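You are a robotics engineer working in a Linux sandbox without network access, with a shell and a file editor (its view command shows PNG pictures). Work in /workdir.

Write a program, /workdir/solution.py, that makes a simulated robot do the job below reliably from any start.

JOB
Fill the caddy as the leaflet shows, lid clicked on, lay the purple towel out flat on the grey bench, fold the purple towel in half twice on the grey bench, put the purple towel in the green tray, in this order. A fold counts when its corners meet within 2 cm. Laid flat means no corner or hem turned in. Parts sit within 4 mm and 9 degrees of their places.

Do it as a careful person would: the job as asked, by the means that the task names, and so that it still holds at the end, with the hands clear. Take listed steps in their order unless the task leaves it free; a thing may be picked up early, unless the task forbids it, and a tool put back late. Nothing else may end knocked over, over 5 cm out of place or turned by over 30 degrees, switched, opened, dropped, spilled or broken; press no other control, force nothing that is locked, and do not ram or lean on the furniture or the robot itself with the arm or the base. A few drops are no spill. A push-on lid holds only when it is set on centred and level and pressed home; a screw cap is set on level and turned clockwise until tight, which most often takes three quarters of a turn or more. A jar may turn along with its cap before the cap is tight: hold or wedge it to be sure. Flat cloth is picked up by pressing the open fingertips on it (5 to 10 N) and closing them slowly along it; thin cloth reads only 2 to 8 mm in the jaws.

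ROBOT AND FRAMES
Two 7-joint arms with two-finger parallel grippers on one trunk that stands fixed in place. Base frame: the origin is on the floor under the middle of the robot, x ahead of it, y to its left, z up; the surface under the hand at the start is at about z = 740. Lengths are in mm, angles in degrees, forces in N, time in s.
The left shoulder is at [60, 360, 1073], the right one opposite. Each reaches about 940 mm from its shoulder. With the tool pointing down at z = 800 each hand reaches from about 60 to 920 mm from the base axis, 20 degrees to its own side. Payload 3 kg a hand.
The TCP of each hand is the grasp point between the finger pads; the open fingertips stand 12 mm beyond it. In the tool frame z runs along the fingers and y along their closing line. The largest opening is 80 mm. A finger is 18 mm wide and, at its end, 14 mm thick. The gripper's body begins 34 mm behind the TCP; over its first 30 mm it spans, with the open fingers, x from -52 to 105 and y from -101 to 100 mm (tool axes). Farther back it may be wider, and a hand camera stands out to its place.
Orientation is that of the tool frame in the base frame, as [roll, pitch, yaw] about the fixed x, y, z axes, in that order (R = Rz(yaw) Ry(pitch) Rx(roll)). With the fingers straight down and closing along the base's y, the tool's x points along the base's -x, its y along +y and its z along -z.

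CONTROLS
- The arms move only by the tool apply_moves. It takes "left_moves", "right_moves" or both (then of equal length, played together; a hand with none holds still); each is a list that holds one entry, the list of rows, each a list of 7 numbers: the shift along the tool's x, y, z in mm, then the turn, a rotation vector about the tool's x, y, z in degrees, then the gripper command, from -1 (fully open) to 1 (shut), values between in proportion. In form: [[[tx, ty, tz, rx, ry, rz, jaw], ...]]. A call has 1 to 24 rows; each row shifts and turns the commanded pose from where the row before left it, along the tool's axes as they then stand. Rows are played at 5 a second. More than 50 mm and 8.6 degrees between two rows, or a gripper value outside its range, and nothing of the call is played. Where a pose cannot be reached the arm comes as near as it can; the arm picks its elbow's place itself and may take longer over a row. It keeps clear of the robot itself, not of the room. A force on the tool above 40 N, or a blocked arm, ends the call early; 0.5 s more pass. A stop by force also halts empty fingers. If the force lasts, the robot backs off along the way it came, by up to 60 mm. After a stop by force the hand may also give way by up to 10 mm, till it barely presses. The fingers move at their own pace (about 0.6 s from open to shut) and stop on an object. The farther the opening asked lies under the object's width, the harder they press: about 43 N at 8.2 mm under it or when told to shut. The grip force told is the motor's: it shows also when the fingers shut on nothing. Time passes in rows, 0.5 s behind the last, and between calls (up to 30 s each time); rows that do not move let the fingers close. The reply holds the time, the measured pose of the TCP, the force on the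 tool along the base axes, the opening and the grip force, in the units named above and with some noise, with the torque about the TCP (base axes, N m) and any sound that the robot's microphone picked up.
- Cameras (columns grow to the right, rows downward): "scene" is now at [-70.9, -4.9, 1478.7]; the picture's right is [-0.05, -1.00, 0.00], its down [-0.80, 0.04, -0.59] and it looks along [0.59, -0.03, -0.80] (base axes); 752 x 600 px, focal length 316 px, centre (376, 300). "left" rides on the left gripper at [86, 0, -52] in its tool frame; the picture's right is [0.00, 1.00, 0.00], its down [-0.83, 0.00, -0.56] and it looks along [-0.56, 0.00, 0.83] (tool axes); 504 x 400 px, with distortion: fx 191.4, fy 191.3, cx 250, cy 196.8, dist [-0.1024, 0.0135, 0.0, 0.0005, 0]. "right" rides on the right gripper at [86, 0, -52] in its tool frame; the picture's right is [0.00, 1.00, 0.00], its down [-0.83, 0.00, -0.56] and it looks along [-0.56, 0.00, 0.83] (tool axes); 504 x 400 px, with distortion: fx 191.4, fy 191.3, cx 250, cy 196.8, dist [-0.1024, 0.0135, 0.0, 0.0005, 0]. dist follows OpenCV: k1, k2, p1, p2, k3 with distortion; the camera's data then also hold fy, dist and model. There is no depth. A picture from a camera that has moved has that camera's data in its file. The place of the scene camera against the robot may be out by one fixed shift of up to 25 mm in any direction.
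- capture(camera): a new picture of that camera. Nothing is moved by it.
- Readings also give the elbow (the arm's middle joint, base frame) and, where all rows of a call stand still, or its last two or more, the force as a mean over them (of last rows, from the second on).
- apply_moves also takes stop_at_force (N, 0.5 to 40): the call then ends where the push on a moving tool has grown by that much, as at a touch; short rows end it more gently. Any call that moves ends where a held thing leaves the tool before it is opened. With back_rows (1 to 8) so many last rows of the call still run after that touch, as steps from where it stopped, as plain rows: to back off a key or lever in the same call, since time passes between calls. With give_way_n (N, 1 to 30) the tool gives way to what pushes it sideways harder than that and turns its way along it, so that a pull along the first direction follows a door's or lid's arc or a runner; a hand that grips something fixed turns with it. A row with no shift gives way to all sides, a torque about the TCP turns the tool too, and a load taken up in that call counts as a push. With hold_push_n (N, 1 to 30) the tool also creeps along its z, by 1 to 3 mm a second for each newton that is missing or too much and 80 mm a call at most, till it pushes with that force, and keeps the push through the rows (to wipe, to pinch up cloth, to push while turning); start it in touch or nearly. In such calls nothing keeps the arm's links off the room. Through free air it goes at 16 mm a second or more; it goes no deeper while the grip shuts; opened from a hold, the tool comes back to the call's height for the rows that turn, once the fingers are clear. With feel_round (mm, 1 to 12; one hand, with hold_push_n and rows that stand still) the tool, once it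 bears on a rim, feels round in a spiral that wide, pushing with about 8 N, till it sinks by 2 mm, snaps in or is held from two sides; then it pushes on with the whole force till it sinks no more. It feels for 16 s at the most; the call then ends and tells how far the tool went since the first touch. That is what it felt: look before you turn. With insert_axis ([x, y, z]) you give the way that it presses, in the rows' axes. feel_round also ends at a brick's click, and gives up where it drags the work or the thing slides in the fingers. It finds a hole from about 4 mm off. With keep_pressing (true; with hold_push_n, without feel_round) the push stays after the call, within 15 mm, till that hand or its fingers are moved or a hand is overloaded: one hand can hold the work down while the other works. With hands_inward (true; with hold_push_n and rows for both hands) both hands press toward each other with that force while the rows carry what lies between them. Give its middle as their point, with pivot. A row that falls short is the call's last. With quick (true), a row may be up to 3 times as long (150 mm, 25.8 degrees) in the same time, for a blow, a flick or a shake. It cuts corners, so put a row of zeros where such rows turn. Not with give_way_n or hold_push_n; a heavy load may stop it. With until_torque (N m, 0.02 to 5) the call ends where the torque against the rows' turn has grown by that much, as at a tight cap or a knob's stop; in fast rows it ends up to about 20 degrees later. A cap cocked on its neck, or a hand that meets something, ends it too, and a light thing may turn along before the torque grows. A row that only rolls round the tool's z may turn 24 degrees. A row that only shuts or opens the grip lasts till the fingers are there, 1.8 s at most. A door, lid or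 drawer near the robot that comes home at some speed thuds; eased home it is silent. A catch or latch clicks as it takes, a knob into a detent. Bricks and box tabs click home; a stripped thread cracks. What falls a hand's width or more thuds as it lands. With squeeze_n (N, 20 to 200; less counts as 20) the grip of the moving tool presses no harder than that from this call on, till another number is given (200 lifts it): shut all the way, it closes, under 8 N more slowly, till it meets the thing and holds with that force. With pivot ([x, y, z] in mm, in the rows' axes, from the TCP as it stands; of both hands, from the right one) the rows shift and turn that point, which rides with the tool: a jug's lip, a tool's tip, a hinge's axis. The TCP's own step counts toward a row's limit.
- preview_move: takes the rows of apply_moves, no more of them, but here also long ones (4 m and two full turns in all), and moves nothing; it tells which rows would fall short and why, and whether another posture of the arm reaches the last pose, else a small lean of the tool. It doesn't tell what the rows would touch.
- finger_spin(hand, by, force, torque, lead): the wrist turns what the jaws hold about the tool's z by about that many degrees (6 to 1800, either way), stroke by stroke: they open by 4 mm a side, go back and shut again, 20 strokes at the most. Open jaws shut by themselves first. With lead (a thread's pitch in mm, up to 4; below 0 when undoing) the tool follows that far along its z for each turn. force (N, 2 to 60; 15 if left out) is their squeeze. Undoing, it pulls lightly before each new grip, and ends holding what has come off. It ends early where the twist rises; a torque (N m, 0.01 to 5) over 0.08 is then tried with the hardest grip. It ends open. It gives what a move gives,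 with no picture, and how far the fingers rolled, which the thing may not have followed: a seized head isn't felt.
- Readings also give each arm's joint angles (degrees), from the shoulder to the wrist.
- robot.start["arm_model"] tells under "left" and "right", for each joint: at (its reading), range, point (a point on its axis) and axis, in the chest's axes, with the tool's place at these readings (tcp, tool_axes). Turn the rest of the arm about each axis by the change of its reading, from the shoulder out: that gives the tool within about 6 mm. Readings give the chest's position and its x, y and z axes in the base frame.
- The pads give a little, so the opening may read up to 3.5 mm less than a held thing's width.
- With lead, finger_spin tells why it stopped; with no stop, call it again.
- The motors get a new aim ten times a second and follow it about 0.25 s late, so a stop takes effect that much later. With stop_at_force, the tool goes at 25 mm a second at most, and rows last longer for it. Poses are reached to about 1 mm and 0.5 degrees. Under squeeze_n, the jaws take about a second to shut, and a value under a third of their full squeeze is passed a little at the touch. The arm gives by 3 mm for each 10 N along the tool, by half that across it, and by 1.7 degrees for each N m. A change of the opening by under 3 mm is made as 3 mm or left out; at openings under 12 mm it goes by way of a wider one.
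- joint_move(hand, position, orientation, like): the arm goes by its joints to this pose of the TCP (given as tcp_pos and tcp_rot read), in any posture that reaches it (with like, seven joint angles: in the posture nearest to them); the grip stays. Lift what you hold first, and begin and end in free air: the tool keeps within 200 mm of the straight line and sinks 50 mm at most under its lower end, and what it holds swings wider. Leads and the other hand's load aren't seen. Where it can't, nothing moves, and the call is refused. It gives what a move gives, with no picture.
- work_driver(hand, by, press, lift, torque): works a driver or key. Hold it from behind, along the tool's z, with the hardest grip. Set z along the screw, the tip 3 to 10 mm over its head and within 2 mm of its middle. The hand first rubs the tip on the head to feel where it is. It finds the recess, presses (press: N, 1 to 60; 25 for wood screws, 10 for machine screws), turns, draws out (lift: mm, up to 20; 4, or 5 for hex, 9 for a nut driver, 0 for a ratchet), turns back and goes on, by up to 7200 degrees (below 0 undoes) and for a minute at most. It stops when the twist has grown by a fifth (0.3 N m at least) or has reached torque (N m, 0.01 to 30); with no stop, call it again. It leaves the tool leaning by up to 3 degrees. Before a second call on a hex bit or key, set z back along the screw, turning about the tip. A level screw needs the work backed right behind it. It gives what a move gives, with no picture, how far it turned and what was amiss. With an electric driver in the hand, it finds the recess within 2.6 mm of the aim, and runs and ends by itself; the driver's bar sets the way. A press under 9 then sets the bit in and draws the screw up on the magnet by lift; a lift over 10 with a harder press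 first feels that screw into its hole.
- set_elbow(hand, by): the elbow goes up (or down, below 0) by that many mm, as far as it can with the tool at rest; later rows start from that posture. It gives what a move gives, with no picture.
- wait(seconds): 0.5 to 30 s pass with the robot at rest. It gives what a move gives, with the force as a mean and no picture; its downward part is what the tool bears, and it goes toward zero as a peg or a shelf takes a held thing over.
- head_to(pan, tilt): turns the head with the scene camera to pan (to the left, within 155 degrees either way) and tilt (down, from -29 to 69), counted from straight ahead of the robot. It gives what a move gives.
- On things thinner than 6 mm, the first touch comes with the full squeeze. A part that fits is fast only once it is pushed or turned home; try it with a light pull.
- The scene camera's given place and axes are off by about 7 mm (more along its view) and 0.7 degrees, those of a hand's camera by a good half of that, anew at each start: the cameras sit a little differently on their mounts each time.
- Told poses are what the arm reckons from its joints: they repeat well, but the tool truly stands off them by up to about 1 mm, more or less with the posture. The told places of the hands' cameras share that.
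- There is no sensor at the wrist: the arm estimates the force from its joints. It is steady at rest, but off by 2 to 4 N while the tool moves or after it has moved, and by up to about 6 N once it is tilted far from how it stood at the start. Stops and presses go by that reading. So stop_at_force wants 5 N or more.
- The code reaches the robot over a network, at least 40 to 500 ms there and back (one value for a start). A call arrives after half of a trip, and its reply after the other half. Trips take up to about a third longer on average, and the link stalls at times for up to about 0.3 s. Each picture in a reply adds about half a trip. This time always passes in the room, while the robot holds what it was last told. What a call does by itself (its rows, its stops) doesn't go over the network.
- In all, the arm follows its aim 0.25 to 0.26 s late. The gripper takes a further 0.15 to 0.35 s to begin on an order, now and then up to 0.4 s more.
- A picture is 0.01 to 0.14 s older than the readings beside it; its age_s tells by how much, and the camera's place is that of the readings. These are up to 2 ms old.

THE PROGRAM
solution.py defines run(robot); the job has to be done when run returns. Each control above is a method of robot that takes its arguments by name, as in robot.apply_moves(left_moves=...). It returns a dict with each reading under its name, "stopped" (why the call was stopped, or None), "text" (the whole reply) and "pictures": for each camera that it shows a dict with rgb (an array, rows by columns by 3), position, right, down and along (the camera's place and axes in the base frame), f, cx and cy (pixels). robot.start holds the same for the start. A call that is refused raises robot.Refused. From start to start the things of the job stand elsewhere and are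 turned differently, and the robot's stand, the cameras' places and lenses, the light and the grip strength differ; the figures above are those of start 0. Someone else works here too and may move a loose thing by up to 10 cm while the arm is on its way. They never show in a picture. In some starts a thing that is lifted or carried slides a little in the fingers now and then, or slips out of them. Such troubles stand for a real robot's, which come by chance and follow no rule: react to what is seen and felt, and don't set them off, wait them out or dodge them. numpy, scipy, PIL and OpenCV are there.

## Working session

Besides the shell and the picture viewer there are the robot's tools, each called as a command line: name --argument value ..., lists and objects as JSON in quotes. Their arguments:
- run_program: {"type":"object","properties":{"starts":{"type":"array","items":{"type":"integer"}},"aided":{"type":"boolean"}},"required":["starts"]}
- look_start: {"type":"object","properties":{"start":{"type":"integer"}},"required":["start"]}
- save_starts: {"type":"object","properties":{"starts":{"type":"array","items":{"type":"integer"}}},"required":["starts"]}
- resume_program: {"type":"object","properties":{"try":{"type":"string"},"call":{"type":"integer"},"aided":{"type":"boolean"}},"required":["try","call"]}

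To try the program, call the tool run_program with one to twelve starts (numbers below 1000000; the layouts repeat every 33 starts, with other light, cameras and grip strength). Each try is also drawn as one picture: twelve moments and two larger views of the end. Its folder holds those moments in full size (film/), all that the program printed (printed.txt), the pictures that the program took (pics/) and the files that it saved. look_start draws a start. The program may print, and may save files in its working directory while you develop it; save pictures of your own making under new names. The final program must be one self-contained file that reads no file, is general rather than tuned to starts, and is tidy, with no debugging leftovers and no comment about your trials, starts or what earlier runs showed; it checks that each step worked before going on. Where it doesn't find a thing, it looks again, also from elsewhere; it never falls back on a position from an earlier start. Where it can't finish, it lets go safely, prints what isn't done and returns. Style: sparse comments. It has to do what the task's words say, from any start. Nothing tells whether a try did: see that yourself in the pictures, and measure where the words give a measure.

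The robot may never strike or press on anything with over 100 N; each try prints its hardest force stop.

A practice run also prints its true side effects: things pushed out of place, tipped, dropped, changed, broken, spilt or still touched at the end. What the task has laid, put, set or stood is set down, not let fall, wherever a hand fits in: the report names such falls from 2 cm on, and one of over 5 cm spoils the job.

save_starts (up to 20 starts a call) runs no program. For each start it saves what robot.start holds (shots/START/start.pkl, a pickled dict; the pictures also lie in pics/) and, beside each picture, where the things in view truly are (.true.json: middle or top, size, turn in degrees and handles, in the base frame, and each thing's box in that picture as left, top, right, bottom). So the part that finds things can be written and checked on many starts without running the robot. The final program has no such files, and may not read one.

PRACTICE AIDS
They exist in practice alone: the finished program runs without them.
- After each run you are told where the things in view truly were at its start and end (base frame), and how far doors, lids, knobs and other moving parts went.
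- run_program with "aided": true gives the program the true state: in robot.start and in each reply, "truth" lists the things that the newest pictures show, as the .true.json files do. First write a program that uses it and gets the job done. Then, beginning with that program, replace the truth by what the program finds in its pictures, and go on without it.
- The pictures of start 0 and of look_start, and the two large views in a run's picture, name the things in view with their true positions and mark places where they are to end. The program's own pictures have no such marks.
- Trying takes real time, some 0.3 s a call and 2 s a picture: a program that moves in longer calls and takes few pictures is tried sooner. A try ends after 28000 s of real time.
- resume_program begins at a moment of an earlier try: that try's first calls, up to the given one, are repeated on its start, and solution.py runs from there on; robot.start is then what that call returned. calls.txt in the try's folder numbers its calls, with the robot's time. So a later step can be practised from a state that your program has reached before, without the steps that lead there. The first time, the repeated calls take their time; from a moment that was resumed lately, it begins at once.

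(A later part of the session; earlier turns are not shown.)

```bash
cd /workdir; cat src/50_parts.py src/60_filling.py
```

```text
# ---------------------------------------------------------------- the caddy and its parts

CADDY_HEIGHT = 28.0
ANY_WAY = tuple(range(0, 360, 15))
STANDING, LOOSE, IN_SOCKET = (6, 6, 0.3, 0.2, 0.2, 6), (6, 6, 5, 6, 6, 6), (1.5, 1.5, 0.3, 3, 3, 2)


class Part(Thing):
    """Once a part is in place its frame lies like the caddy's, but for one of its turns.

    grip is the height that the fingertips go down to; a grasp is a yaw, a shift along the part and a width."""

    def __init__(self, name, pieces, pocket, depth, grip, grasps, turns=ANY_WAY, period=None, socket=None):
        super().__init__(name, pieces)
        self.depth, self.grip, self.grasps, self.turns, self.period, self.socket = depth, grip, grasps, turns, period, socket
        self.seat = vec(pocket, CADDY_HEIGHT - depth)
        self.pin = socket is not None

    def upright(self):
        return [yawed(angle) for angle in range(0, self.period or 1, 10)]

    def toppled(self):
        droop = 5.5 if self.name == "brush" else 0
        step = 4 if self.height > 100 else 12
        return [yawed(angle) @ turn([0, 90 - droop, 0]) for angle in range(0, 360, step)]


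def all_round(width):
    return [(yaw, 0, width) for yaw in ANY_WAY]


def make_caddy():
    def pocket(x, y, *half):
        return Piece((cuboid(*half, CADDY_HEIGHT) if half[1:] else ring(half[0], CADDY_HEIGHT)) + [x, y, 0])

    return Thing("caddy", [Piece(cuboid(50, 105, 0, CADDY_HEIGHT), "wood"), pocket(-20, 72, 22), pocket(-20, 12, 13.5, 13.5), pocket(-20, -60, 13, 36),
                           pocket(28, 78, 3, 10.5), pocket(28, 30, 4), pocket(28, -16, 5.5), pocket(28, -72, 13)])


def make_parts():
    """In the leaflet's order."""
    jar = [Piece(lathe((1, 19.5), (3, 20), (27, 20)), "white"), Piece(lathe((27, 18.6), (34.5, 18.6)), "white"), Piece(ring(16.2, 35), "cream")]
    lid = [Piece(lathe((0, 21), (11, 21), (12.3, 20.3)), "leaf"), Piece(ring(16, 12.5), "white")]
    bottle = [Piece(cuboid(12.5, 12.5, 1, 35.5), "amber"), Piece(lathe((40, 8), (66, 7.5)), "white")]
    stick = [Piece(lathe((0, 1.2), (8, 2.5), (105, 2.5), (110, 1)), "wood")]
    file = [Piece(np.vstack([cuboid(2, 9, 0, 106), cuboid(1.5, 5.5, 110.5)]), "red")]
    brush = [Piece(lathe((1, 10.8), (42, 11)), "maroon"), Piece(lathe((42, 11), (63, 17), (73, 15.4)), "pink")]
    pen = [Piece(lathe((0, 2.8), (35, 4), (85, 3.9)), "blue"), Piece(lathe((85, 3.3), (100, 1.3))), Piece(lathe((100, 0.7), (111, 0.7)))]
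    block_grasps = [(yaw, shift, 24) for yaw in (90, 270) for shift in (0, -18, 18)] + [(0, 0, 70), (180, 0, 70)]
    return [
        Part("jar", jar, (-20, 72), 12, 15, all_round(40)),
        Part("lid", lid, (-20, 72), -17, 2, all_round(42)),
        Part("block", [Piece(cuboid(11.8, 34.8, 0.3, 24), "mint")], (-20, -60), 12, 15.5, block_grasps, (0, 180), 180),
        Part("bottle", bottle, (-20, 12), 12, 46, all_round(15), (0,), 90),
        Part("stick", stick, (28, 30), 24, 72, all_round(5), socket=0),
        Part("file", file, (28, 78), 24, 72, [(0, 0, 18), (180, 0, 18)], (0, 180), 180, socket=38),
        Part("brush", brush, (28, -72), 12, 54, all_round(33)),
        Part("pen", pen, (28, -16), 24, 70, all_round(8), socket=-39),
    ]


class Grasp:
    def __init__(self, part, yaw, shift, width, pitch, higher):
        sag = TIP * abs(np.cos(np.radians(pitch))) + 9 * abs(np.sin(np.radians(pitch)))
        self.tool = Pose([0, shift, part.grip + higher + sag], down(yaw, pitch))
        self.width, self.opening = width, min(80.0, width + 11)
        self.cost = 0.15 * abs(pitch) + 0.1 * abs(shift) + 0.2 * higher + 18 * (width > 60)
        self.shut = width - (9 if width > 60 else 6) if part.name == "block" else 0.0

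    def holds(self, hand):
        if self.shut:
            return hand.grip > 2.5
        return max(2.0, self.width - 5) < hand.gap < self.width + 2


FOUND = 0.4
PROBES = [(0, 0), (1.4, 0), (-1.4, 0), (0, 1.4), (0, -1.4), (2.8, 0), (-2.8, 0), (1.8, 1.8), (-1.8, 1.8), (1.8, -1.8), (-1.8, -1.8)]


class Filling:
    """Puts the parts into the caddy with the right hand."""

    def __init__(self, rig, room):
        self.hand, self.room = rig.right, room
        self.caddy, self.holder = make_caddy(), Thing("holder", [Piece(cuboid(15, 54, 0, 22), "white")])
        self.parts = {part.name: part for part in make_parts()}
        self.inside, self.views, self.closest = {}, [], None
        self.label_known = self.clicked = False

    def look(self, point, turns=()):
        """A picture from this point, by one of the given turns of the tool or else by one that is easy to reach."""
        bearing = heading(point[:2] - self.hand.chain.shoulder[:2])
        turns = [*turns, *(down(bearing + yaw, pitch) for yaw in (0, 45, -45, 90) for pitch in (20, 35, 5))]
        self.views.append(self.room.look_from(self.hand, [eye_at(point, R) for R in turns]))
        return self.views[-1]

    # -------- the work place

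    def survey(self):
        room = self.room
        room.things["unseen"] = [Prism(cuboid(300, 800, 870) + [550, 0, 0])]
        room.floors["board"] = Prism(cuboid(300, 300, BENCH + 8) + [500, -350, 0])
        self.find_caddy([vec(380, y, 1060) for y in (-310, -200, -400, -50)])
        board = self.caddy.pose * Pose([-105, 0, 0])
        room.wall = board.p[1] - 290
        room.floors["board"] = Prism(board(cuboid(165, 120, 0)))
        behind = Pose(vec(self.caddy.pose.p[:2], 0))
        room.things["behind"] = [Prism(behind(cuboid(150, 600, 810) + [235, 300, 0]))]
        room.things["behind"] += [Prism(behind(cuboid(100, 400, top) + [x + 100, 380, 0])) for x, top in ((110, 880), (135, 950), (160, 1010))]
        self.look(board([-100, 20, 270]), [down(0, 15)])
        self.place_parts(board, self.views[-2:])
        room.forget("unseen")
        self.calibrate()
        self.place_parts(self.caddy.pose * Pose([-105, 0, 0]), self.views[-6:-4])

    def find_caddy(self, stations):
        for station in stations:
            view = self.look(station, [down(0, 10)])
            self.room.floors.pop("caddy", None)
            pose, score = self.caddy.search([view], self.room, [yawed(angle) for angle in range(-90, 90, 6)], (9, 9, 0.3, 0.2, 0.2, 6))
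            if score > 0.5:
                return self.set_caddy(pose)
        raise Trouble("the caddy is not to be seen")

    def set_caddy(self, pose):
        self.caddy.pose = pose
        self.room.floors["caddy"] = Prism(pose(self.caddy.points))
        self.room.seen["caddy"] = [(self.caddy.pieces[0], pose)]
        for name, local in self.inside.items():
            self.room.note(self.parts[name], pose * local)

    def flat_caddy(self):
        return Pose(vec(self.caddy.pose.p[:2], self.room.floors["board"].top), yawed(heading(self.caddy.pose.R[:, 0])))

    def track_caddy(self, view, screens=()):
        screens = [*self.room.screens("caddy"), *screens]
        pose, score = fit(self.caddy.pieces, self.flat_caddy(), [view], (3, 3, 0.5, 0.2, 0.2, 2), screens, reaches=(5, 2.5, 1.2, 1))
        if score > 0.6:
            self.set_caddy(pose)
        return score > 0.6

    def calibrate(self):
        """Works out how the camera sits on the hand from four views of the caddy."""
        for _ in range(2):
            stations = [Pose([x, y, 142], down(yaw, pitch)) for x, y, yaw, pitch in ((0, -20, -70, 0), (32, 0, 0, 0), (0, 20, 80, 0), (0, 0, 0, 20))]
            views = [self.room.look_from(self.hand, [self.flat_caddy() * pose, self.flat_caddy() * stations[3]]) for pose in stations]
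            self.views += views
            for pieces, reaches in ((self.caddy.pieces[:1], (9, 6, 4)), (self.caddy.pieces, (2.5, 1.5, 1))):
                self.caddy.pose, score = fit(pieces, self.flat_caddy(), views, (9, 9, 0.2, 0.1, 0.1, 3), self.room.screens("caddy"), None, reaches, True)
            if score > 0.8:
                return self.set_caddy(self.caddy.pose)
            self.hand.mount = np.zeros(6)
            self.find_caddy([self.caddy.pose([-150, y, 300]) for y in (0, 100)])
        raise Trouble("the caddy cannot be measured")

    def place_parts(self, board, views):
        """A first idea of where the holder and all the parts stand."""
        room, pins = self.room, [part for part in self.parts.values() if part.pin]
        room.note(self.holder, board * Pose([-136, -60, 0]))
        for _ in range(2):
            for part in pins:
                room.note(part, self.holder.pose * Pose([0, part.socket, 2]))
            room.note(self.holder, fit(self.holder.pieces, self.holder.pose, views, (2, 2, 0.1, 0.1, 0.1, 0.5), room.screens("holder"), reaches=(3, 1.5))[0])
        for name in ("block", "brush", "bottle", "lid", "jar"):
            part = self.parts[name]
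            pose, score = part.search(views, room, part.upright(), STANDING)
            if score > 0.3:
                room.note(part, pose)

    # -------- finding a part

    def measure(self, part, views):
        """The pose that suits these views, near where the part is thought to be, and how well it does."""
        screens, pose = self.room.screens(part.name), part.pose
        if part.pin and pose.tilt < 30:
            return fit(part.pieces, pose, views, IN_SOCKET, screens, Pose(pose([0, 0, 22])), (9, 5, 2.5, 1.2, 1))
        anchor = Pose(pose(part.middle))
        seeds = [pose * Pose([0, 0, 0], yawed(angle)) for angle in ((0, -20, 20) if part.period == 90 and pose.tilt < 30 else (0,))]
        firm = max((fit(part.pieces, seed, views, STANDING, screens, anchor) for seed in seeds), key=lambda one: one[1])
        loose = fit(part.pieces, firm[0], views, LOOSE, screens, anchor)
        return loose if loose[1] > firm[1] + 0.08 else firm

    def close_look(self, part):
        pose = part.pose
        if part.pin and pose.tilt < 30:
            side = np.sign(self.caddy.pose.p[0] - 105 - pose.p[0])
            view = self.look(vec(pose.p[:2] + [65 * side, 35], pose.p[2] + 195), [down(0, 36 if side > 0 else 10)])
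        else:
            view = self.look(vec(pose(part.middle)[:2], pose(part.points)[:, 2].max() + 105), [down(self.hand.yaw, 12)])
        if self.room.floors["caddy"].aside(pose.p[None])[0] < 0:
            self.track_caddy(view)
        pose, score = self.measure(part, [view])
        if score > FOUND:
            self.closest = view
            self.room.note(part, pose)
        return score > FOUND

    def find(self, part):
        """Looks closely at a part, and all round for it if it is not where it was."""
        if part.pose is not None and self.close_look(part):
            return
        self.inside.pop(part.name, None)
        self.room.forget(part.name)
        self.label_known &= part.name != "bottle"
        self.room.things["unseen"] = [Prism(cuboid(300, 800, BENCH + 36 + part.height) + [550, 0, 0])]
        stations = [self.flat_caddy()([x, y, 280]) for x, y in ((-170, -40), (-110, 80), (-10, 0), (-200, 120), (-110, 270), (-130, -110))]
        views = [self.look(stations[0], [down(0, 20)])]
        try:
            for station in stations[1:]:
                views.append(self.look(station, [down(0, 20)]))
                if not self.track_caddy(views[-1]) and station is stations[2]:
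                    self.find_caddy(stations[:2])
                ways = [(part.upright(), STANDING, 0.1)] + [(part.toppled(), LOOSE, 0)] * (part.name not in ("block", "lid"))
                found = [(*part.search(views[-2:], self.room, turns, spread), favour) for turns, spread, favour in ways]
                pose, score, _ = max(found, key=lambda one: one[1] + one[2])
                if score > 0.3:
                    self.room.note(part, pose)
                    if self.close_look(part):
                        return
                    self.room.forget(part.name)
        finally:
            self.room.forget("unseen")
        part.pose = None
        raise Trouble(f"the {part.name} is not to be seen")

    def find_label(self, bottle):
        """Turns the bottle's frame so that the face with the label is the one at -x."""
        patch = np.c_[np.full(25, -12.5), lattice((-6, 6), (11, 23), step=3)]
        faces = [bottle.pose * Pose([0, 0, 0], yawed(angle)) for angle in range(0, 360, 90)]
        screens, paleness = self.room.screens(), [[] for _ in faces]
        views = [view for view in self.views[-40:] if norm(view.camera().p - bottle.pose.p) < 260]
        for corner in (45, 225, 135, 315, None):
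            for view in views:
                pose, score = fit(bottle.pieces, bottle.pose, [view], (1, 1, 0.1, 0.1, 0.1, 1), self.room.screens("bottle"), reaches=(2,))
                for face, values in zip(faces, paleness):
                    points = (pose * bottle.pose.inv() * face)(patch)
                    if score > 0.35 and area(view.pixels(points)[hull_order(view.pixels(points))]) > 40 and view.shows(points, screens).all():
                        values.append(np.mean(view.sample(view.sat, view.pixels(points)[None])) < 0.42)
            votes = [np.mean(values) if values else 0.5 for values in paleness]
            if max(votes) > 0.7 or sorted(votes)[2] < 0.3 < max(votes):
                self.room.note(bottle, faces[int(np.argmax(votes))])
                self.label_known = True
                return
            if corner is not None:
                away = heading(bottle.pose.R[:, 0]) + corner
                views = [self.look(bottle.pose([0, 0, 150]) + vec(100 * toward(away), 0), [down(away + 180, 0)])]
        raise Trouble("the bottle's label is not to be seen")

    def targets(self, part):
        """The poses in which a part is rightly in the caddy, in the caddy's frame."""
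        seat = part.seat if part.name != "lid" else self.inside["jar"].p + [0, 0, 29]
        return [Pose(seat, yawed(angle)) for angle in part.turns]

    def in_place(self, part):
        local = self.caddy.pose.inv() * part.pose
        miss = local(part.middle) - self.targets(part)[0](part.middle)
        askew = abs(wrap(heading(local.R[:, 0]), 360 / len(part.turns))) if part.period else 0
        proven = {"lid": self.clicked, "bottle": self.label_known}.get(part.name, True)
        return proven and norm(miss[:2]) < 3.5 and abs(miss[2]) < 2.8 and max(local.tilt, askew) < 7

    # -------- moving a part

    def strain(self, pose, grasp, but):
        clear = self.room.clearance(pose(gripper_points(grasp.opening)), but)
        facing = wrap(heading(np.cross(pose.R[:, 1], UP)) - 45) + 45
        return np.inf if clear < 1.5 else 15 - min(clear, 15) + 30 * (clear < 3) + 0.02 * abs(facing)

    def awkwardness(self, hand, pose):
        twist = self.room.posture_for(hand, [pose.shifted(60 * UP), pose])[1]
        return 0 if twist < TAME else 6 + twist / 20

    def grasps(self, part):
        lying = part.pose.tilt > 45
        pitches = (45, 60, 75, 90, -45) if lying else (0, 12, 22, 32, 42, 52, -15, -30)
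        for pitch, (yaw, shift, width), higher in itertools.product(pitches, part.grasps, (0, 10, 20) if part.pin and not lying else (0,)):
            grasp = Grasp(part, yaw, shift, width, pitch, higher)
            if lying:
                pick = part.pose * grasp.tool
                if abs(pick.R[2, 1]) > 0.12 or pick.R[2, 2] > -0.6:
                    continue
                fingers = pick(gripper_points(grasp.opening))
                grasp.tool = part.pose.inv() * pick.shifted(UP * max(0, (self.room.level(fingers) + 1.2 - fingers[:, 2]).max()))
            yield grasp

    def plan(self, hand, part, goals):
        """The easiest grasp with which the part can be picked up and brought to one of the goals: its cost, itself, and that goal."""
        but, best, tries = [part.name, "jar" if part.name == "lid" else ""], (np.inf, None, None), 0
        picks = [(grasp.cost + self.strain(part.pose * grasp.tool, grasp, [part.name]), grasp) for grasp in self.grasps(part)]
        for cost, grasp in sorted(picks, key=lambda one: one[0]):
            if cost >= best[0] - 2 or tries > 12:
                break
            pick = part.pose * grasp.tool
            cost += self.awkwardness(hand, pick)
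            if cost < best[0]:
                tries += best[1] is not None
                costs = [cost + self.strain(goal * grasp.tool, grasp, but) + 0.02 * norm(pick.offset_to(goal * grasp.tool)[3:]) for goal in goals]
                for i in np.argsort(costs)[:4]:
                    if costs[i] < best[0]:
                        best = min(best, (costs[i] + self.awkwardness(hand, goals[i] * grasp.tool), grasp, goals[i]), key=lambda plan: plan[0])
        return best

    def free_places(self, part):
        board = self.room.floors["board"]
        places = lattice(*zip(board.hull.min(0), board.hull.max(0)), step=12)
        prisms = self.room.obstacles([part.name]) + [self.room.floors["caddy"]]
        space = np.min([prism.aside(places) for prism in prisms] + [-1.6 * board.aside(places)], axis=0)
        return [Pose(vec(places[space.argmax()], board.top), yawed(angle)) for angle in ANY_WAY]

    def still_there(self, part, view):
        pose, score = self.measure(part, [self.closest, view])
        there = score > 0.3 and self.measure(part, [view])[1] > 0.2 and norm(pose(part.middle) - part.pose(part.middle)) < 4
        if there and (part.pin or part.pose.tilt > 1):
            self.room.note(part, pose)
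        return there

    def pick_up(self, hand, part, grasp):
        """Returns the part's pose in the tool's frame, or None if it was not caught."""
        room = self.room
        pick = part.pose * grasp.tool
        rise = part.pose(part.points)[:, 2].max() + 12 - pick(gripper_points(0))[:, 2].min()
        hand.jaws(grasp.opening)
        room.travel(hand, pick.shifted(rise * UP), [pick], 12, [part.name])
        if hand is self.hand and not self.still_there(part, hand.look()):
            return None
        pick = part.pose * grasp.tool
        hand.settle(pick.shifted(rise * UP))
        if hand.move(pick, stop_at_force=8)["stopped"] and hand.pose.p[2] > pick.p[2] + 3:
            hand.move(pick.shifted(rise * UP))
            return None
        hand.settle(pick)
        held = grasp.tool.inv().shifted(hand.pose.inv()(pick.p) * [1, 0, 1])
        hand.jaws(grasp.shut, grasp.shut)
        if not grasp.holds(hand):
            self.let_go(hand, part, grasp)
            return None
        self.inside.pop(part.name, None)
        room.forget(part.name)
        hand.load = held(part.points)
        hand.move(pick.shifted((45 if part.pin else 22) * UP), mm=16)
        return held

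    def in_hand(self, part, grasp, held, view):
        """Where the part really is in the fingers, which squash it a little, and how well it was seen."""
        tool, squash = view.tool, [1, min(1.0, (self.hand.gap + 1) / grasp.width), 1]
        pieces = [Piece(held.inv()(held(piece.points) * squash), piece.colour) for piece in part.pieces]
        spread = (1.5, 0.3, 1.5, 0.3, 1.5, 2 if part.name == "bottle" else 0.3)
        pose, score = fit(pieces, tool * held, [view], spread, self.room.screens(), tool, (5, 2.5, 1.2, 1))
        return tool.inv() * pose, score

    def let_go(self, hand, part, grasp):
        hand.load = np.empty((0, 3))
        hand.move((hand.pose.shifted(0.3 * UP), hand.opening), *[(hand.pose.shifted(0.3 * UP), grasp.opening)] * 3)
        hand.move(hand.aim.shifted((part.height - part.grip + 20) * UP), mm=20)

    def set_down(self, hand, part, grasp, held, goal):
        put = goal * held.inv()
        self.room.travel(hand, put.shifted((28 if part.pin else 12) * UP), [put], 12, mm=30)
        if grasp.holds(hand):
            hand.move(put.shifted(-4 * UP), mm=4, stop_at_force=6)
        self.room.note(part, goal)
        self.let_go(hand, part, grasp)

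    def put_in(self, part, grasp, held, target):
        """Carries the part to its pocket and lowers it in, trying round about where it meets the rim."""
        hand, room = self.hand, self.room
        clear = (14 if part.name == "lid" else part.depth + 6) * UP
        if part.pin:
            seen, score = self.in_hand(part, grasp, held, hand.look())
            held = seen if score > 0.3 else held
        for _ in range(3):
            put = self.caddy.pose * target * held.inv()
            if grasp.holds(hand):
                room.travel(hand, put.shifted(clear), [put], 12, ["jar"] * (part.name == "lid"), 30)
            if not grasp.holds(hand):
                break
            view = hand.look()
            if self.track_caddy(view, [(piece, view.tool * held) for piece in part.pieces if piece.solid]):
                break
            self.find_caddy([self.flat_caddy()([-150, y, 300]) for y in (0, 100)])
        if not grasp.holds(hand):
            part.pose = None
            return self.let_go(hand, part, grasp)
        seen, score = self.in_hand(part, grasp, held, view)
        if score > 0.3 and part.name != "stick" and (part.pin or norm(seen.p - held.p) > 1.5):
            held = seen
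        put = self.caddy.pose * target * held.inv()
        sideways = put.R[:, 1]
        for ahead, aside in PROBES:
            trial = put.shifted(ahead * np.cross(sideways, UP) + aside * sideways)
            hand.move(trial.shifted(clear))
            hand.settle(trial.shifted(clear), 0.4)
            hand.move(trial.shifted(-UP), mm=3, stop_at_force=6)
            if part.name == "lid" or hand.pose.p[2] < put.p[2] + 4:
                break
            hand.move(hand.aim.shifted(4 * UP))
        else:
            hand.move(put.shifted(clear))
            return self.put_back(part, grasp, held)
        if part.name == "lid":
            self.press_lid()
        if part.name == "stick":
            self.lean(hand.pose * held)
        self.inside[part.name] = Pose(vec((self.caddy.pose.inv() * hand.pose * held).p[:2], target.p[2]), target.R)
        room.note(part, self.caddy.pose * self.inside[part.name])
        self.let_go(hand, part, grasp)

    def put_back(self, part, grasp, held):
        goals = [self.holder.pose * Pose([0, part.socket, 2], yawed(angle)) for angle in part.turns] if part.pin else self.free_places(part)
        self.set_down(self.hand, part, grasp, held, min(goals, key=lambda goal: self.strain(goal * held.inv(), grasp, [part.name])))

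    def press_lid(self):
        hand = self.hand
        way = (hand.aim.R.T @ -UP).tolist()
        self.clicked = "snap" in hand.move(*[hand.aim] * 12, hold_push_n=28, insert_axis=way)["text"]
        if not self.clicked:
            hand.move(hand.pose.shifted(UP))
            self.clicked = "snap" in hand.move(*[hand.aim] * 4, hold_push_n=28, feel_round=4, insert_axis=way)["text"]

    def lean(self, stick):
        """Rests the stick lightly on the rim of its wide hole, so that it cannot fall over to the far side."""
        hand = self.hand
        sideways = hand.pose.R[:, 1]
        rim = Pose(stick([0, 0, 24]))
        hand.move((rim * Pose(1.6 * sideways, turn(1.8 * np.cross(UP, sideways))) * rim.inv() * hand.pose).shifted(0.3 * UP))

    def transfer(self, part):
        """Takes the part to its pocket if that can be done in one go, else to a free place on the board."""
        hand, helper = self.hand, self.hand.rig.left
        cost, grasp, goal = np.inf, None, None
        if part.name == "bottle" and part.pose.tilt < 45 and not self.label_known:
            self.find_label(part)
        if part.name != "bottle" or self.label_known:
            cost, grasp, goal = self.plan(hand, part, [self.caddy.pose * target for target in self.targets(part)])
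        direct = True
        for other, extra in ((hand, 20), (helper, 45)):
            if cost > extra + 20 and not part.pin:
                plan = self.plan(other, part, self.free_places(part))
                if plan[0] + extra < cost:
                    hand, direct, (cost, grasp, goal) = other, False, (plan[0] + extra, *plan[1:])
        if grasp is None:
            raise Trouble(f"there is no room to grasp the {part.name}")
        if hand is helper:
            self.room.travel(self.hand, Pose(self.hand.chain.shoulder + [560, -40, 90], down(0)))
        try:
            held = self.pick_up(hand, part, grasp)
            if held is not None and direct:
                self.put_in(part, grasp, held, self.caddy.pose.inv() * goal)
            elif held is not None:
                self.set_down(hand, part, grasp, held, goal)
        finally:
            if len(hand.load):
                hand.move(hand.aim.at_height(BENCH + 10), mm=5, stop_at_force=6)
                self.let_go(hand, part, grasp)
            if hand is helper:
                self.room.park(helper)

    def install(self, part):
        if part.name == "lid" and "jar" not in self.inside:
            raise Trouble("the jar is not in the caddy")
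        for tries_left in range(6, -1, -1):
            self.find(part)
            if self.in_place(part):
                self.inside[part.name] = self.caddy.pose.inv() * part.pose
                return
            if tries_left:
                self.transfer(part)
        raise Trouble(f"the {part.name} does not sit in its place")

    def run(self):
        """Returns what could not be done."""
        self.survey()
        waiting, troubles = list(self.parts.values()), {}
        for _ in range(2):
            for part in waiting[:]:
                try:
                    self.install(part)
                    waiting.remove(part)
                except Trouble as trouble:
                    troubles[part.name] = str(trouble)
        return [troubles[part.name] for part in waiting]
```

```bash
cd /workdir; for f in aid guard hooks f1 th h1 lab l1 an1 pv mock; do echo "#### $f"; cat dev/$f.py; done
```

```text
#### aid


# ---- dev aids
import time, pickle
T0 = time.time()
LOG = []
TAG = ['']
_call = Rig.call
SKIP = ('t:', 'left_', 'right_', 'chest', 'head pan', 'taken', 'hardest', 'stops so')
def _traced(self, control, **kw):
    try:
        r = _call(self, control, **kw)
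    except Exception as e:
        print('   REFUSED', control, e, flush=True); raise
    self.n = getattr(self, 'n', 0) + 1
    if control == 'capture':
        LOG.append((TAG[0], kw['camera'], dict(r), {k: v for k, v in self.state.items() if k not in ('pictures', 'arm_model')}))
        return r
    if not VERBOSE[0]: return r
    hs = [h for h in ('left', 'right') if h + '_moves' in kw or kw.get('hand') == h]
    opts = {k: v for k, v in kw.items() if not k.endswith('_moves') and k not in ('hand', 'position', 'orientation', 'like')}
    s = self.state
    print('#%d' % self.n, TAG[0], control[:5], opts or '', 't=%.1f' % s['t'], 'STOP' if r.get('stopped') else '',
          *['| %s p%s f%s gap %.1f gf %.0f q%s e%d' % (h[0], s[h + '_tcp_pos'], [round(x) for x in s[h + '_wrist_force']], s[h + '_finger_gap'], s[h + '_grasp_force'], [round(x) for x in s[h + '_joint angles']], s[h + '_elbow'][1]) for h in hs], 'real %.0f' % (time.time() - T0), flush=True)
    for l in r['text'].split('\n'):
        if l.strip() and not l.startswith(SKIP) and 'joints allow' not in l: print('   !', l.split('; the commanded')[0][:400], flush=True)
    return r
VERBOSE = [True]
Rig.call = _traced
def tag(t): TAG[0] = t
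def truth(r, name):
    for t in r.get('truth', []):
        if t['name'] == name and ('centre' in t or 'box' in t): return t
def save_log(name='log.pkl'): pickle.dump(LOG, open(name, 'wb'))
_init = Rig.__init__
def _resume_init(self, robot):
    if 'left_tcp_pos' not in robot.start or 'arm_model' not in robot.start:
        st = dict(robot.wait(seconds=0.5)); st['arm_model'] = pickle.loads(bytes.fromhex(ARM_MODEL)); robot.start = st
    _init(self, robot)
Rig.__init__ = _resume_init
ARM_MODEL = '80027d71002858040000006c65667471017d7102285802000000617471035d71042847403cb5c28f5c28f647403e1eb851eb851f473fe6b851eb851eb847405560000000000047bfd33333333333334740501147ae147ae147403d70a3d70a3d7165580500000072616e676571055d7106285d71072847c064800000000000474064800000000000655d71082847c058c00000000000474058c00000000000655d71092847c064800000000000474064800000000000655d710a28474018000000000000474065c00000000000655d710b2847c064800000000000474064800000000000655d710c2847c040800000000000474066600000000000655d710d2847c06a20000000000047405dc0000000000065655805000000706f696e74710e5d710f285d71102847404e000000000000474076800000000000470000000000000000655d71112847404e000000000000474076800000000000470000000000000000655d711228474068e33333333333474071bccccccccccd47407114cccccccccd655d71132847407053333333333347406f13333333333347406cfccccccccccd655d7114284740828e666666666647404e8ccccccccccd47406189999999999a655d7115284740828e666666666647404e8ccccccccccd47406189999999999a655d711628474084f4cccccccccd47403199999999999a474040c00000000000656558040000006178697371175d7118285d71192847000000000000000047000000000000000047bff0000000000000655d711a28473fdebedfa43fe5c9473fec10624dd2f1aa470000000000000000655d711b2847bfdc2a9930be0ded473fcedc5d6388659547bfebae147ae147ae655d711c28473fdf58e219652bd4473febe5c91d14e3bd47bf79652bd3c36113655d711d2847bfe91d14e3bcd35b473fdc6a7ef9db22d1473fdbac710cb295ea655d711e28473fdf79a6b50b0f28473febdcc63f14120647bf56f0068db8bac7655d711f2847bf4d7dbf487fcb92473f6205bc01a36e2f473ff000000000000065655806000000736c6964657371205d7121288989898989898965580300000074637071225d712328474084f5999999999a4740314ccccccccccd47c050a00000000000655809000000746f6f6c5f6178657371245d7125285d71262847bff0000000000000473f33a92a3055326147bf4d7dbf487fcb92655d712728473f33a92a30553261473ff000000000000047bf6205bc01a36e2f655d712828473f4d7dbf487fcb9247bf6205bc01a36e2f47bff000000000000065657558050000007269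67687471297d712a2868035d712b2847bfe6b851eb851eb847c03635c28f5c28f6473fc0a3d70a3d70a44740618fae147ae148473faeb851eb851eb847404edeb851eb851f47bfe33333333333336568055d712c285d712d2847c064800000000000474064800000000000655d712e2847c058c00000000000474058c00000000000655d712f2847c064800000000000474064800000000000655d713028474018000000000000474065c00000000000655d71312847c064800000000000474064800000000000655d71322847c040800000000000474066600000000000655d71332847c06a20000000000047405dc000000000006565680e5d7134285d71352847404e00000000000047c076800000000000470000000000000000655d71362847404e00000000000047c076800000000000470000000000000000655d71372847c04dc0000000000047c076680000000000474072480000000000655d713828474030e6666666666647c07674cccccccccd4740743b3333333333655d713928474078a1999999999a47c076b3333333333347406ad00000000000655d713a28474078a1999999999a47c076b3333333333347406ad00000000000655d713b2847407e21999999999a47c076c3333333333347405ad9999999999a656568175d713c285d713d28470000000000000000470000000000000000473ff0000000000000655d713e28473f8999999999999a473fefff2e48e8a71e470000000000000000655d713f2847bfd832ca57a786c2473f73404ea4a8c155473feda027525460aa655d714028473f85182a9930be0e473fefff2e48e8a71e47bf4d7dbf487fcb92655d714128473fec2de00d1b717647bf8374bc6a7ef9db47bfde52bd3c361134655d714228473f85e9e1b089a027473fefff2e48e8a71e470000000000000000655d71432847bf33a92a3055326147000000000000000047bff0000000000000656568205d714428898989898989896568225d71452847407e21999999999a47c076c3333333333347401d99999999999a6568245d7146285d71472847bff0000000000000473f33a92a30553261473f33a92a30553261655d714828473f33a92a30553261473ff0000000000000470000000000000000655d71492847bf33a92a3055326147000000000000000047bff0000000000000656575752e'
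import os, re, builtins
START = int(re.search(r'start(\d+)', os.getcwd()).group(1)) if re.search(r'start(\d+)', os.getcwd()) else 0
_out = open('out.txt', 'w')
def print(*a, flush=True): builtins.print(*a, file=_out, flush=True)
RUN = int(re.search(r'(\d+)_start', os.getcwd()).group(1)) if re.search(r'(\d+)_start', os.getcwd()) else 0
#### guard
_run = run
def run(robot):
    import traceback
    try: _run(robot)
    except Exception:
        print('>> CRASH', ' | '.join(l.strip() for l in traceback.format_exc().split('\n')[-7:] if l.strip() and '~' not in l and '^' not in l))
    finally: save_log()
#### hooks
NAMES = dict(jar='hand cream jar', lid='cream jar lid', block='sanding block', bottle='nail oil bottle', file='nail file', stick='cuticle stick', brush='dusting brush', pen='dotting pen')
np.set_printoptions(precision=1, suppress=True, linewidth=200)
def last_truth(name):
    for t in LOG[-1][2].get('truth', []):
        if t['name'] == name and 'centre' in t: return t
def ypr(R): return '%d/%d' % (heading(np.cross(R[:, 1], UP)), np.degrees(np.arctan2(R[2, 0], -R[2, 2])))
def hook(cls, name, after=None):
    f = getattr(cls, name)
    def g(self, *a, **k):
        old = TAG[0]; p = next((x for x in a if isinstance(x, Thing)), None)
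        TAG[0] = ((p.name + ' ') if p else '') + name
        try:
            r = f(self, *a, **k)
            if after: after(self, r, *a)
            return r
        except Trouble as e:
            print('>> TROUBLE', TAG[0], e); raise
        finally: TAG[0] = old
    setattr(cls, name, g)
def _close(self, r, part):
    t = last_truth(NAMES[part.name]); c = last_truth('wooden caddy'); s = ''
    if t and part.pose is not None:
        s = 'err %s tilt %.1f/%s' % (part.pose(part.middle) - t['centre'], part.pose.tilt, t['tilt'])
        if part.period: s += ' yaw %.1f' % wrap(heading(part.pose.R[:, 0]) - t['yaw'] - 90, 360 if part.name == 'bottle' and self.label_known else part.period)
        if c: s += ' true miss %s' % (np.array(t['centre']) - c['centre'] - part.seat - part.middle + [0, 0, 14])
    print('>> CLOSE', part.name, r, '%.2f' % SCORE[0], s)
SCORE = [0]
_measure = Filling.measure
def measure(self, part, views):
    r = _measure(self, part, views); SCORE[0] = r[1]
    if 'still' in TAG[0]: print('   measure', len(views), '%.2f' % r[1], r[0](part.middle) - part.pose(part.middle), 'tilt %.1f' % r[0].tilt)
    return r
Filling.measure = measure
hook(Filling, 'close_look', _close)
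hook(Filling, 'calibrate', lambda s, r: print('>> MOUNT', s.hand.mount, s.caddy.pose.p))
hook(Filling, 'plan', lambda s, r, h, p, g: print('>> PLAN', p.name, h.name, '%.0f' % r[0], r[1] and (ypr((p.pose * r[1].tool).R), ypr((r[2] * r[1].tool).R), r[1].width, r[1].tool.p)))
hook(Filling, 'in_hand', lambda s, r, p, g, held, v: print('>> INHAND', p.name, '%.2f' % r[1], 'foot', r[0].p - held.p, 'turn', turn_of(r[0].R @ held.R.T)))
hook(Filling, 'still_there', lambda s, r, *a: r or print('>> NOT THERE'))
hook(Filling, 'pick_up', lambda s, r, h, p, g: r is None and print('>> MISSED', p.name))
for n in ('survey', 'find', 'find_label', 'put_in', 'set_down', 'put_back', 'press_lid', 'lean', 'let_go', 'install', 'find_caddy'): hook(Filling, n)
_track = Filling.track_caddy
def track(self, view, screens=()):
    old = self.caddy.pose; r = _track(self, view, screens); print('   caddy', r, old.offset_to(self.caddy.pose)); return r
Filling.track_caddy = track
#### f1
def run(robot):
    rig = Rig(robot); room = Room(rig); F = Filling(rig, room)
    try:
        room.park(rig.left)
        print('>> LEFT OVER', F.run())
        room.look_from(rig.right, [eye_at(F.caddy.pose([-40, 0, 240]), down(0, 20))])
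        c = last_truth('wooden caddy'); C = Pose([*c['centre'][:2], 748], yawed(c['yaw'] + 90))
        for p in F.parts.values():
            t = last_truth(NAMES[p.name]); print('>> END', p.name, t and (C.inv()(t['centre']) - p.seat - p.middle, t['tilt'], t['yaw']))
    finally:
        save_log()
#### th
def tt(r=None):
    t = truth(r or LOG[-1][2], 'purple towel')
    return (np.array(t['own_corners']), t['lies_open'], t['top_z']) if t else (None, 0, 0)
def thook(name, after=None):
    f = getattr(Folding, name)
    def g(self, *a, **k):
        old = TAG[0]; TAG[0] = (old + ' ' + name).strip()
        try:
            r = f(self, *a, **k)
            if after: after(self, r, *a)
            return r
        except (Slip, Trouble) as e:
            print('>> FAIL', TAG[0], repr(e), [h.gap for h in self.hands]); raise
        finally: TAG[0] = old
    setattr(Folding, name, g)
def ii(a): return str(np.round(a).astype(int).tolist()).replace(' ', '')
def _see(self, r, *a):
    c, lo, top = tt(); s = '%s y%.0f b%.0f a%.2f' % (ii(r.size), r.yaw, r.bluntness(), area(r.edge) / LENGTH / WIDTH)
    if c is not None:
        d = (c[:, :2] - c[1, :2]) @ r.axes
        if lo < 0.35: s += ' | PACK B%s C%s D%s z%s spread %.0f' % (ii(d[2]), ii(d[3]), ii(d[0]), ii(c[[1, 2, 3, 0], 2] - 740), max(norm(p - q) for p in d for q in d))
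        elif r.size[0] < 200: s += ' | STRIP right %s left %s z%s' % (ii(d[2]), ii(d[3] - d[0]), ii(c[2:, 2] - 740))
        elif lo > 0.6: s += ' | FLAT %s near %.0f' % (ii(c - [self.near, self.middle, 740]), self.near)
    print('>> SEE #%d' % self.rig.n, s, lo, top - 740)
thook('see_towel', _see)
def _low(s, r, x):
    c = tt()[0]
    print('>> LOWER #%d' % s.rig.n, None if r is None else ii(r - [x, s.middle]), '' if c is None or r is None else 'err ' + ii(r - c[:2, :2]))
thook('lower_corners', _low)
def _tray(s, r):
    t = truth(LOG[-1][2], 'green tray'); print('TRAY', r.size, t and (r.centre - t['centre'][:2], round(wrap(r.yaw - t['yaw'], 90), 1)))
thook('see_tray', _tray)
thook('unmoved', lambda s, r, h: r or print('>> MOVED'))
thook('pinch', lambda s, r, g, *a: print('GAPS', TAG[0], [h.gap for h in g]))
for n in ('spread', 'shake_out', 'fold_across', 'fold_along', 'draw_in', 'recover'): thook(n)
_c2 = Rig.call
WALL = [None]
def _live(self, control, **kw):
    r = _c2(self, control, **kw)
    if control != 'capture' and TAG[0]:
        c = tt(r)[0]
        if c is not None: print('     live', ii(c), tt(r)[2])
        if WALL[0]:
            m = self.right.chain.outermost(self.right.joints) - WALL[0].wall
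            if m < 12: print('>> WALL #%d' % self.n, round(m))
    return r
Rig.call = _live
#### h1
VARS = {
 1: dict(),
 2: dict(sweep1=0, sweep2=0),
 5: dict(lay_sweep=24, sweep1=30, sweep2=40),
 10: dict(lay_sweep=24, sweep1=30, sweep2=46),
 13: dict(lay=(38, 35, 10), sweep1=34, sweep2=40),
 17: dict(lay=(42, 45, 30), sweep1=0, sweep2=0),
 19: dict(lay_sweep=24, sweep1=30, sweep2=40, lean2=0),
 20: dict(sweep1=30, sweep2=40),
 22: dict(sweep1=0, sweep2=40),
 24: dict(lay=(38, 35, 20), land=(52, 40, 25), sweep1=0, sweep2=0),
 31: dict(sweep1=30, sweep2=0),
 32: dict(sweep1=30, sweep2=43),
}
def run(robot):
    rig = Rig(robot); room = Room(rig); F = Filling(rig, room)
    Folding.V.update(dict(sweep1=30, sweep2=40)); Folding.V.update(VARS[START % 33]); print('>> VAR', VARS[START % 33])
    try:
        room.park(rig.left)
        F.survey(); WALL[0] = room
        Folding(rig, room).run()
    except Trouble as e: print('>> TROUBLE', e)
    finally:
        save_log()
#### lab
import json, random
_js = open('data.jsonl', 'w')
def rec(**kw):
    _js.write(json.dumps({k: (np.round(v, 1).tolist() if isinstance(v, (np.ndarray, list, tuple, float)) else v) for k, v in kw.items()}) + '\n'); _js.flush()
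class Lab(Folding):
    def __init__(self, robot, gap=40):
        rig = Rig(robot); room = Room(rig); VERBOSE[0] = False
        room.things['low'] = [Prism(cuboid(300, 800, 745) + [550, 0, 0])]
        room.travel(rig.left, Pose([450, 200, 1040], down(0, 20)))
        r = rig.call('capture', camera='scene'); c = np.array(truth(r, 'wooden caddy')['centre'])
        room.forget('low')
        room.floors['board'] = Prism(cuboid(165, 120, 748) + vec(c[:2], 0) - [105, 0, 0]); room.wall = c[1] - 290
        super().__init__(rig, room); self.middle = self.board_edge + gap + WIDTH / 2
        self.rng = random.Random(RUN * 1000 + START)
    def true(self):
        t = truth(self.rig.state, 'purple towel')
        for cam in ('scene', 'left', 'right'):
            if t is None: t = truth(self.rig.call('capture', camera=cam), 'purple towel')
        self.open, self.top = t['lies_open'], t['top_z'] - 740
        return np.array(t['own_corners'])
    def rel(self): return self.true() - [self.near, self.middle, 740]
    def unmoved(self, hand): return True
    def snap(self, name, cam='scene'):
        tag(name); self.rig.call('capture', camera=cam)
    def press(self, grasps, openings, force, rows, drifts=None):
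        for hand in grasps:
            self.rig.move({hand: [(hand.aim.at_height(max(hand.aim.p[2], 830)), openings[hand])]})
        self.rig.move({hand: [self.above(hand, g, 70), g.shifted(20 * UP), g] for hand, g in grasps.items()}, mm=30)
        shares = vec(np.zeros(4), np.arange(1, rows + 1) / rows, 1, 1)
        ways = {hand: [(g.shifted(share * (drifts[hand] if drifts else 0) + 0.1 * (i % 2) * g.R[:, 0]), openings[hand] * (1 - share)) for i, share in enumerate(shares)] for hand, g in grasps.items()}
        stopped = self.rig.move(ways, hold_push_n=force)['stopped']
        if stopped: self.rig.move({hand: [(hand.aim, 0)] * 3 for hand in grasps})
        self.rig.move({hand: [hand.aim.at_height(BENCH + 45)] for hand in grasps}, mm=15)
        self.rig.move({hand: [hand.aim] for hand in grasps})
        return bool(stopped)
    def corner_grasp(self, hand, a, b, yaw=None):
        c = self.true()[:, :2]; side = hand.chain.side
        i, j, k = (3, 2, 0) if side > 0 else (2, 3, 1)
        ahead = heading(unit(c[k] - c[i]) - side * -across(unit(c[j] - c[i])) * 1) if yaw is None else yaw
        along = ahead - 90 * side
        return Pose(vec(c[i] + a * toward(ahead) + b * toward(along), BENCH + 19), down(along))
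    def first_corners(self):
        g = {self.rig.left: self.corner_grasp(self.rig.left, 23, 20, -3), self.rig.right: self.corner_grasp(self.rig.right, 24, 19, 42)}
        for h in self.hands: h.move(h.aim.at_height(950))
        self.rig.move({h: [g[h].at_height(950)] for h in self.hands})
        self.press(g, {h: 40 for h in self.hands}, 7, 12)
    def ways(self, stations, ys):
        return {h: [Pose([x, self.middle + y, BENCH + z], turn([0, lean, 0]) @ down(-90 * h.chain.side)) for x, z, lean in stations] for h, y in zip(self.hands, ys)}
    def local(self):
        c = self.true()
        return [h.pose.inv()(c[i]) for h, i in zip(self.hands, (3, 2))]
#### l1
def run(robot):
    F = Lab(robot); rig = F.rig; R = F.rng; L, Rt = F.hands
    try:
        F.first_corners(); print('first', L.gap, Rt.gap)
        P = dict(a=[23, 24], b=[20, 19], o=[40, 40], force=7)
        for n in range(26):
            if min(L.gap, Rt.gap) > 3.2:
                Q = dict(stretch=R.choice([-6, -2, 2]), height=R.choice([36, 45]), lean=R.choice([10, 18, 25]), sweep=R.choice([0, 24]), opening=R.choice([45, 60]))
                ys = [139 - P['b'][0] + Q['stretch'] / 2, -139 + P['b'][1] - Q['stretch'] / 2]
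                end = F.near + 42; way = F.drape(end + 315, -1, 315)[:3] + [(end, Q['height'], Q['lean'])]
                F.carry(F.ways([(end + 130, 340, 0), way[0]], ys), 32)
                hang = F.local(); gaps = [L.gap, Rt.gap]; far = F.rel()[:2]
                F.carry(F.ways(way[1:], ys), 20); before = F.rel()
                rig.move({h: [(h.aim, Q['opening'])] * 3 for h in F.hands}); opened = F.rel()
                if Q['sweep']: rig.move(F.ways([(F.near + 35, 32, 12), (F.near - 10, 24, 8)], ys), mm=15)
                rig.move({h: [F.above(h, h.aim, 80)] for h in F.hands}, mm=25)
                rec(kind='lay', **P, **Q, hang=hang, gaps=gaps, far=far, before=before, opened=opened, after=F.rel(), open=F.open, top=F.top)
            else:
                rig.move({h: [(h.aim.at_height(770), 0), (h.aim.at_height(770), 55), (h.aim.at_height(770), 55), h.aim.at_height(830)] for h in F.hands})
            o = [R.choice([40, 40, 50, 60]) for _ in 'lr']
            P = dict(a=[round(x / 2 + R.uniform(-10, 10)) for x in o], b=[R.randint(8, 27) for _ in 'lr'], o=o, force=R.choice([7, 10]))
            c0 = F.rel()
            g = {h: F.corner_grasp(h, a, b) for h, a, b in zip(F.hands, P['a'], P['b'])}
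            st = F.press(g, dict(zip(F.hands, o)), P['force'], 12)
            rec(kind='pinch', **P, c0=c0, gaps=[L.gap, Rt.gap], gf=[L.grip, Rt.grip], local=F.local(), stopped=st)
    except (Slip, Trouble) as e: print('>> ended', repr(e), L.gap, Rt.gap); rec(kind='slip', **P, **Q, gaps=[L.gap, Rt.gap])
#### an1
import json,glob,sys,numpy as np
D=[dict(json.loads(l),run=f.split('/')[-2]) for p in sys.argv[1].split(',') for f in sorted(glob.glob('/workdir/runs/%s*/data.jsonl'%p)) for l in open(f)]
ii=lambda a: str(np.round(a).astype(int).tolist()).replace(' ','')
if 'p' in sys.argv[2]:
  for h in (0,1):
    print('LR'[h])
    for d in sorted([d for d in D if d['kind']=='pinch'],key=lambda d:(d['o'][h],d['a'][h])):
        print('o%d a%d b%d f%d g%.1f %s'%(d['o'][h],d['a'][h],d['b'][h],d['force'],d['gaps'][h],ii(d['local'][h])),end=' | ')
    print()
if 'l' in sys.argv[2]:
  for d in D:
    if d['kind']=='slip': print(d)
    if d['kind']=='lay':
        c=np.array(d['after']); n=lambda i,j:np.linalg.norm(c[i,:2]-c[j,:2])
        print(d['run'][-2:],'a',ii(d['a']),'o',ii(d['o']),'st%d h%d l%d sw%d op%d'%(d['stretch'],d['height'],d['lean'],d['sweep'],d['opening']),'L',ii(c[3]),'R',ii(c[2]),'sides %.0f %.0f hem %.0f top %.0f'%(n(0,3),n(1,2),n(2,3),d['top']))
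#### pv
"""pv.py RUNDIR [tag-substrings] : crops round the towel"""
import sys,pickle,cv2,numpy as np,glob
from off import tile
ims=[]
for d in [x for p in sys.argv[1].split(',') for x in sorted(glob.glob('/workdir/runs/%s*'%p))]:
    for tag,cam,rep,rd in pickle.load(open(d+'/log.pkl','rb')):
        if len(sys.argv)>2 and not any(s in tag for s in sys.argv[2].split(',')): continue
        im=rep['pictures'][cam]['rgb'][...,::-1].copy()
        t=[t for t in rep.get('truth',[]) if t['name']=='purple towel' and 'box' in t]
        if t:
            l,tp,r,b=t[0]['box']; h=int(max(r-l,b-tp)/2+15); c=((l+r)/2,(tp+b)/2); im=cv2.getRectSubPix(im,(2*h,2*h),c)
        im=cv2.resize(im,(300,300),interpolation=cv2.INTER_CUBIC); im=np.clip(im*min(2,230/np.percentile(im,97)),0,255).astype(np.uint8)
        cv2.putText(im,d.split('/')[-1].replace('_start',' ')+' '+tag,(4,16),0,.5,(0,255,0),1); ims.append(im)
tile(ims,int(sys.argv[3]) if len(sys.argv)>3 else 4)
#### mock
"""mock.py [start]: runs solution.py on a kinematic stand-in, to catch plain coding slips"""
import sys,os,pickle,runpy,numpy as np,json
s=int(sys.argv[1]) if len(sys.argv)>1 else 2
os.makedirs('/tmp/001_start%d'%s,exist_ok=True); os.chdir('/tmp/001_start%d'%s)
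G=runpy.run_path('/workdir/solution.py'); Pose,turn,Rot=G['Pose'],G['turn'],G['Rotation']
class Robot:
    class Refused(Exception): pass
    def __init__(self):
        self.start=pickle.load(open('/workdir/shots/%d/start.pkl'%s,'rb')); self.st=dict(self.start); self.n=0
        self.st['truth']=[t for c in ('scene','left','right') for t in json.load(open('/workdir/shots/%d/pics/000_%s.true.json'%(s,c)))['things']]
        self.ch={h:G['Chain'](self.start['arm_model'][h],np.array(self.start['chest position'])) for h in ('left','right')}
    def put(self,h,p,q=None):
        self.st[h+'_tcp_pos']=p.p.round(1).tolist(); self.st[h+'_tcp_rot']=Rot.from_matrix(p.R).as_euler('xyz',degrees=True).tolist()
        self.st[h+'_joint angles']=self.ch[h].converge(self.st[h+'_joint angles'] if q is None else q,p,rounds=5)[0].tolist()
    def reply(self):
        self.n+=1
        if self.n>400: raise SystemExit('400 calls')
        return dict(self.st,stopped=None,text='')
    def apply_moves(self,**k):
        assert len({len(v[0]) for n,v in k.items() if n.endswith('_moves')})==1
        for h in ('left','right'):
            for r in k.get(h+'_moves',[[]])[0]:
                assert len(k[h+'_moves'][0])<=24 and np.linalg.norm(r[:3])<=50 and np.linalg.norm(r[3:6])<=8.6 and -1<=r[6]<=1,r
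                self.put(h,Pose(self.st[h+'_tcp_pos'],Rot.from_euler('xyz',self.st[h+'_tcp_rot'],degrees=True).as_matrix())*Pose(r[:3],turn(r[3:6]))); self.st[h+'_finger_gap']=max(4.,40*(1-r[6]))
        json.dumps(k); return self.reply()
    def joint_move(self,hand,position,orientation,like): self.put(hand,Pose(position,Rot.from_euler('xyz',orientation,degrees=True).as_matrix()),like); return self.reply()
    def capture(self,camera): return self.reply()
    def wait(self,seconds): return self.reply()
    def head_to(self,**k): return self.reply()
G['run'](Robot()); print(open('out.txt').read()[-600:])
```

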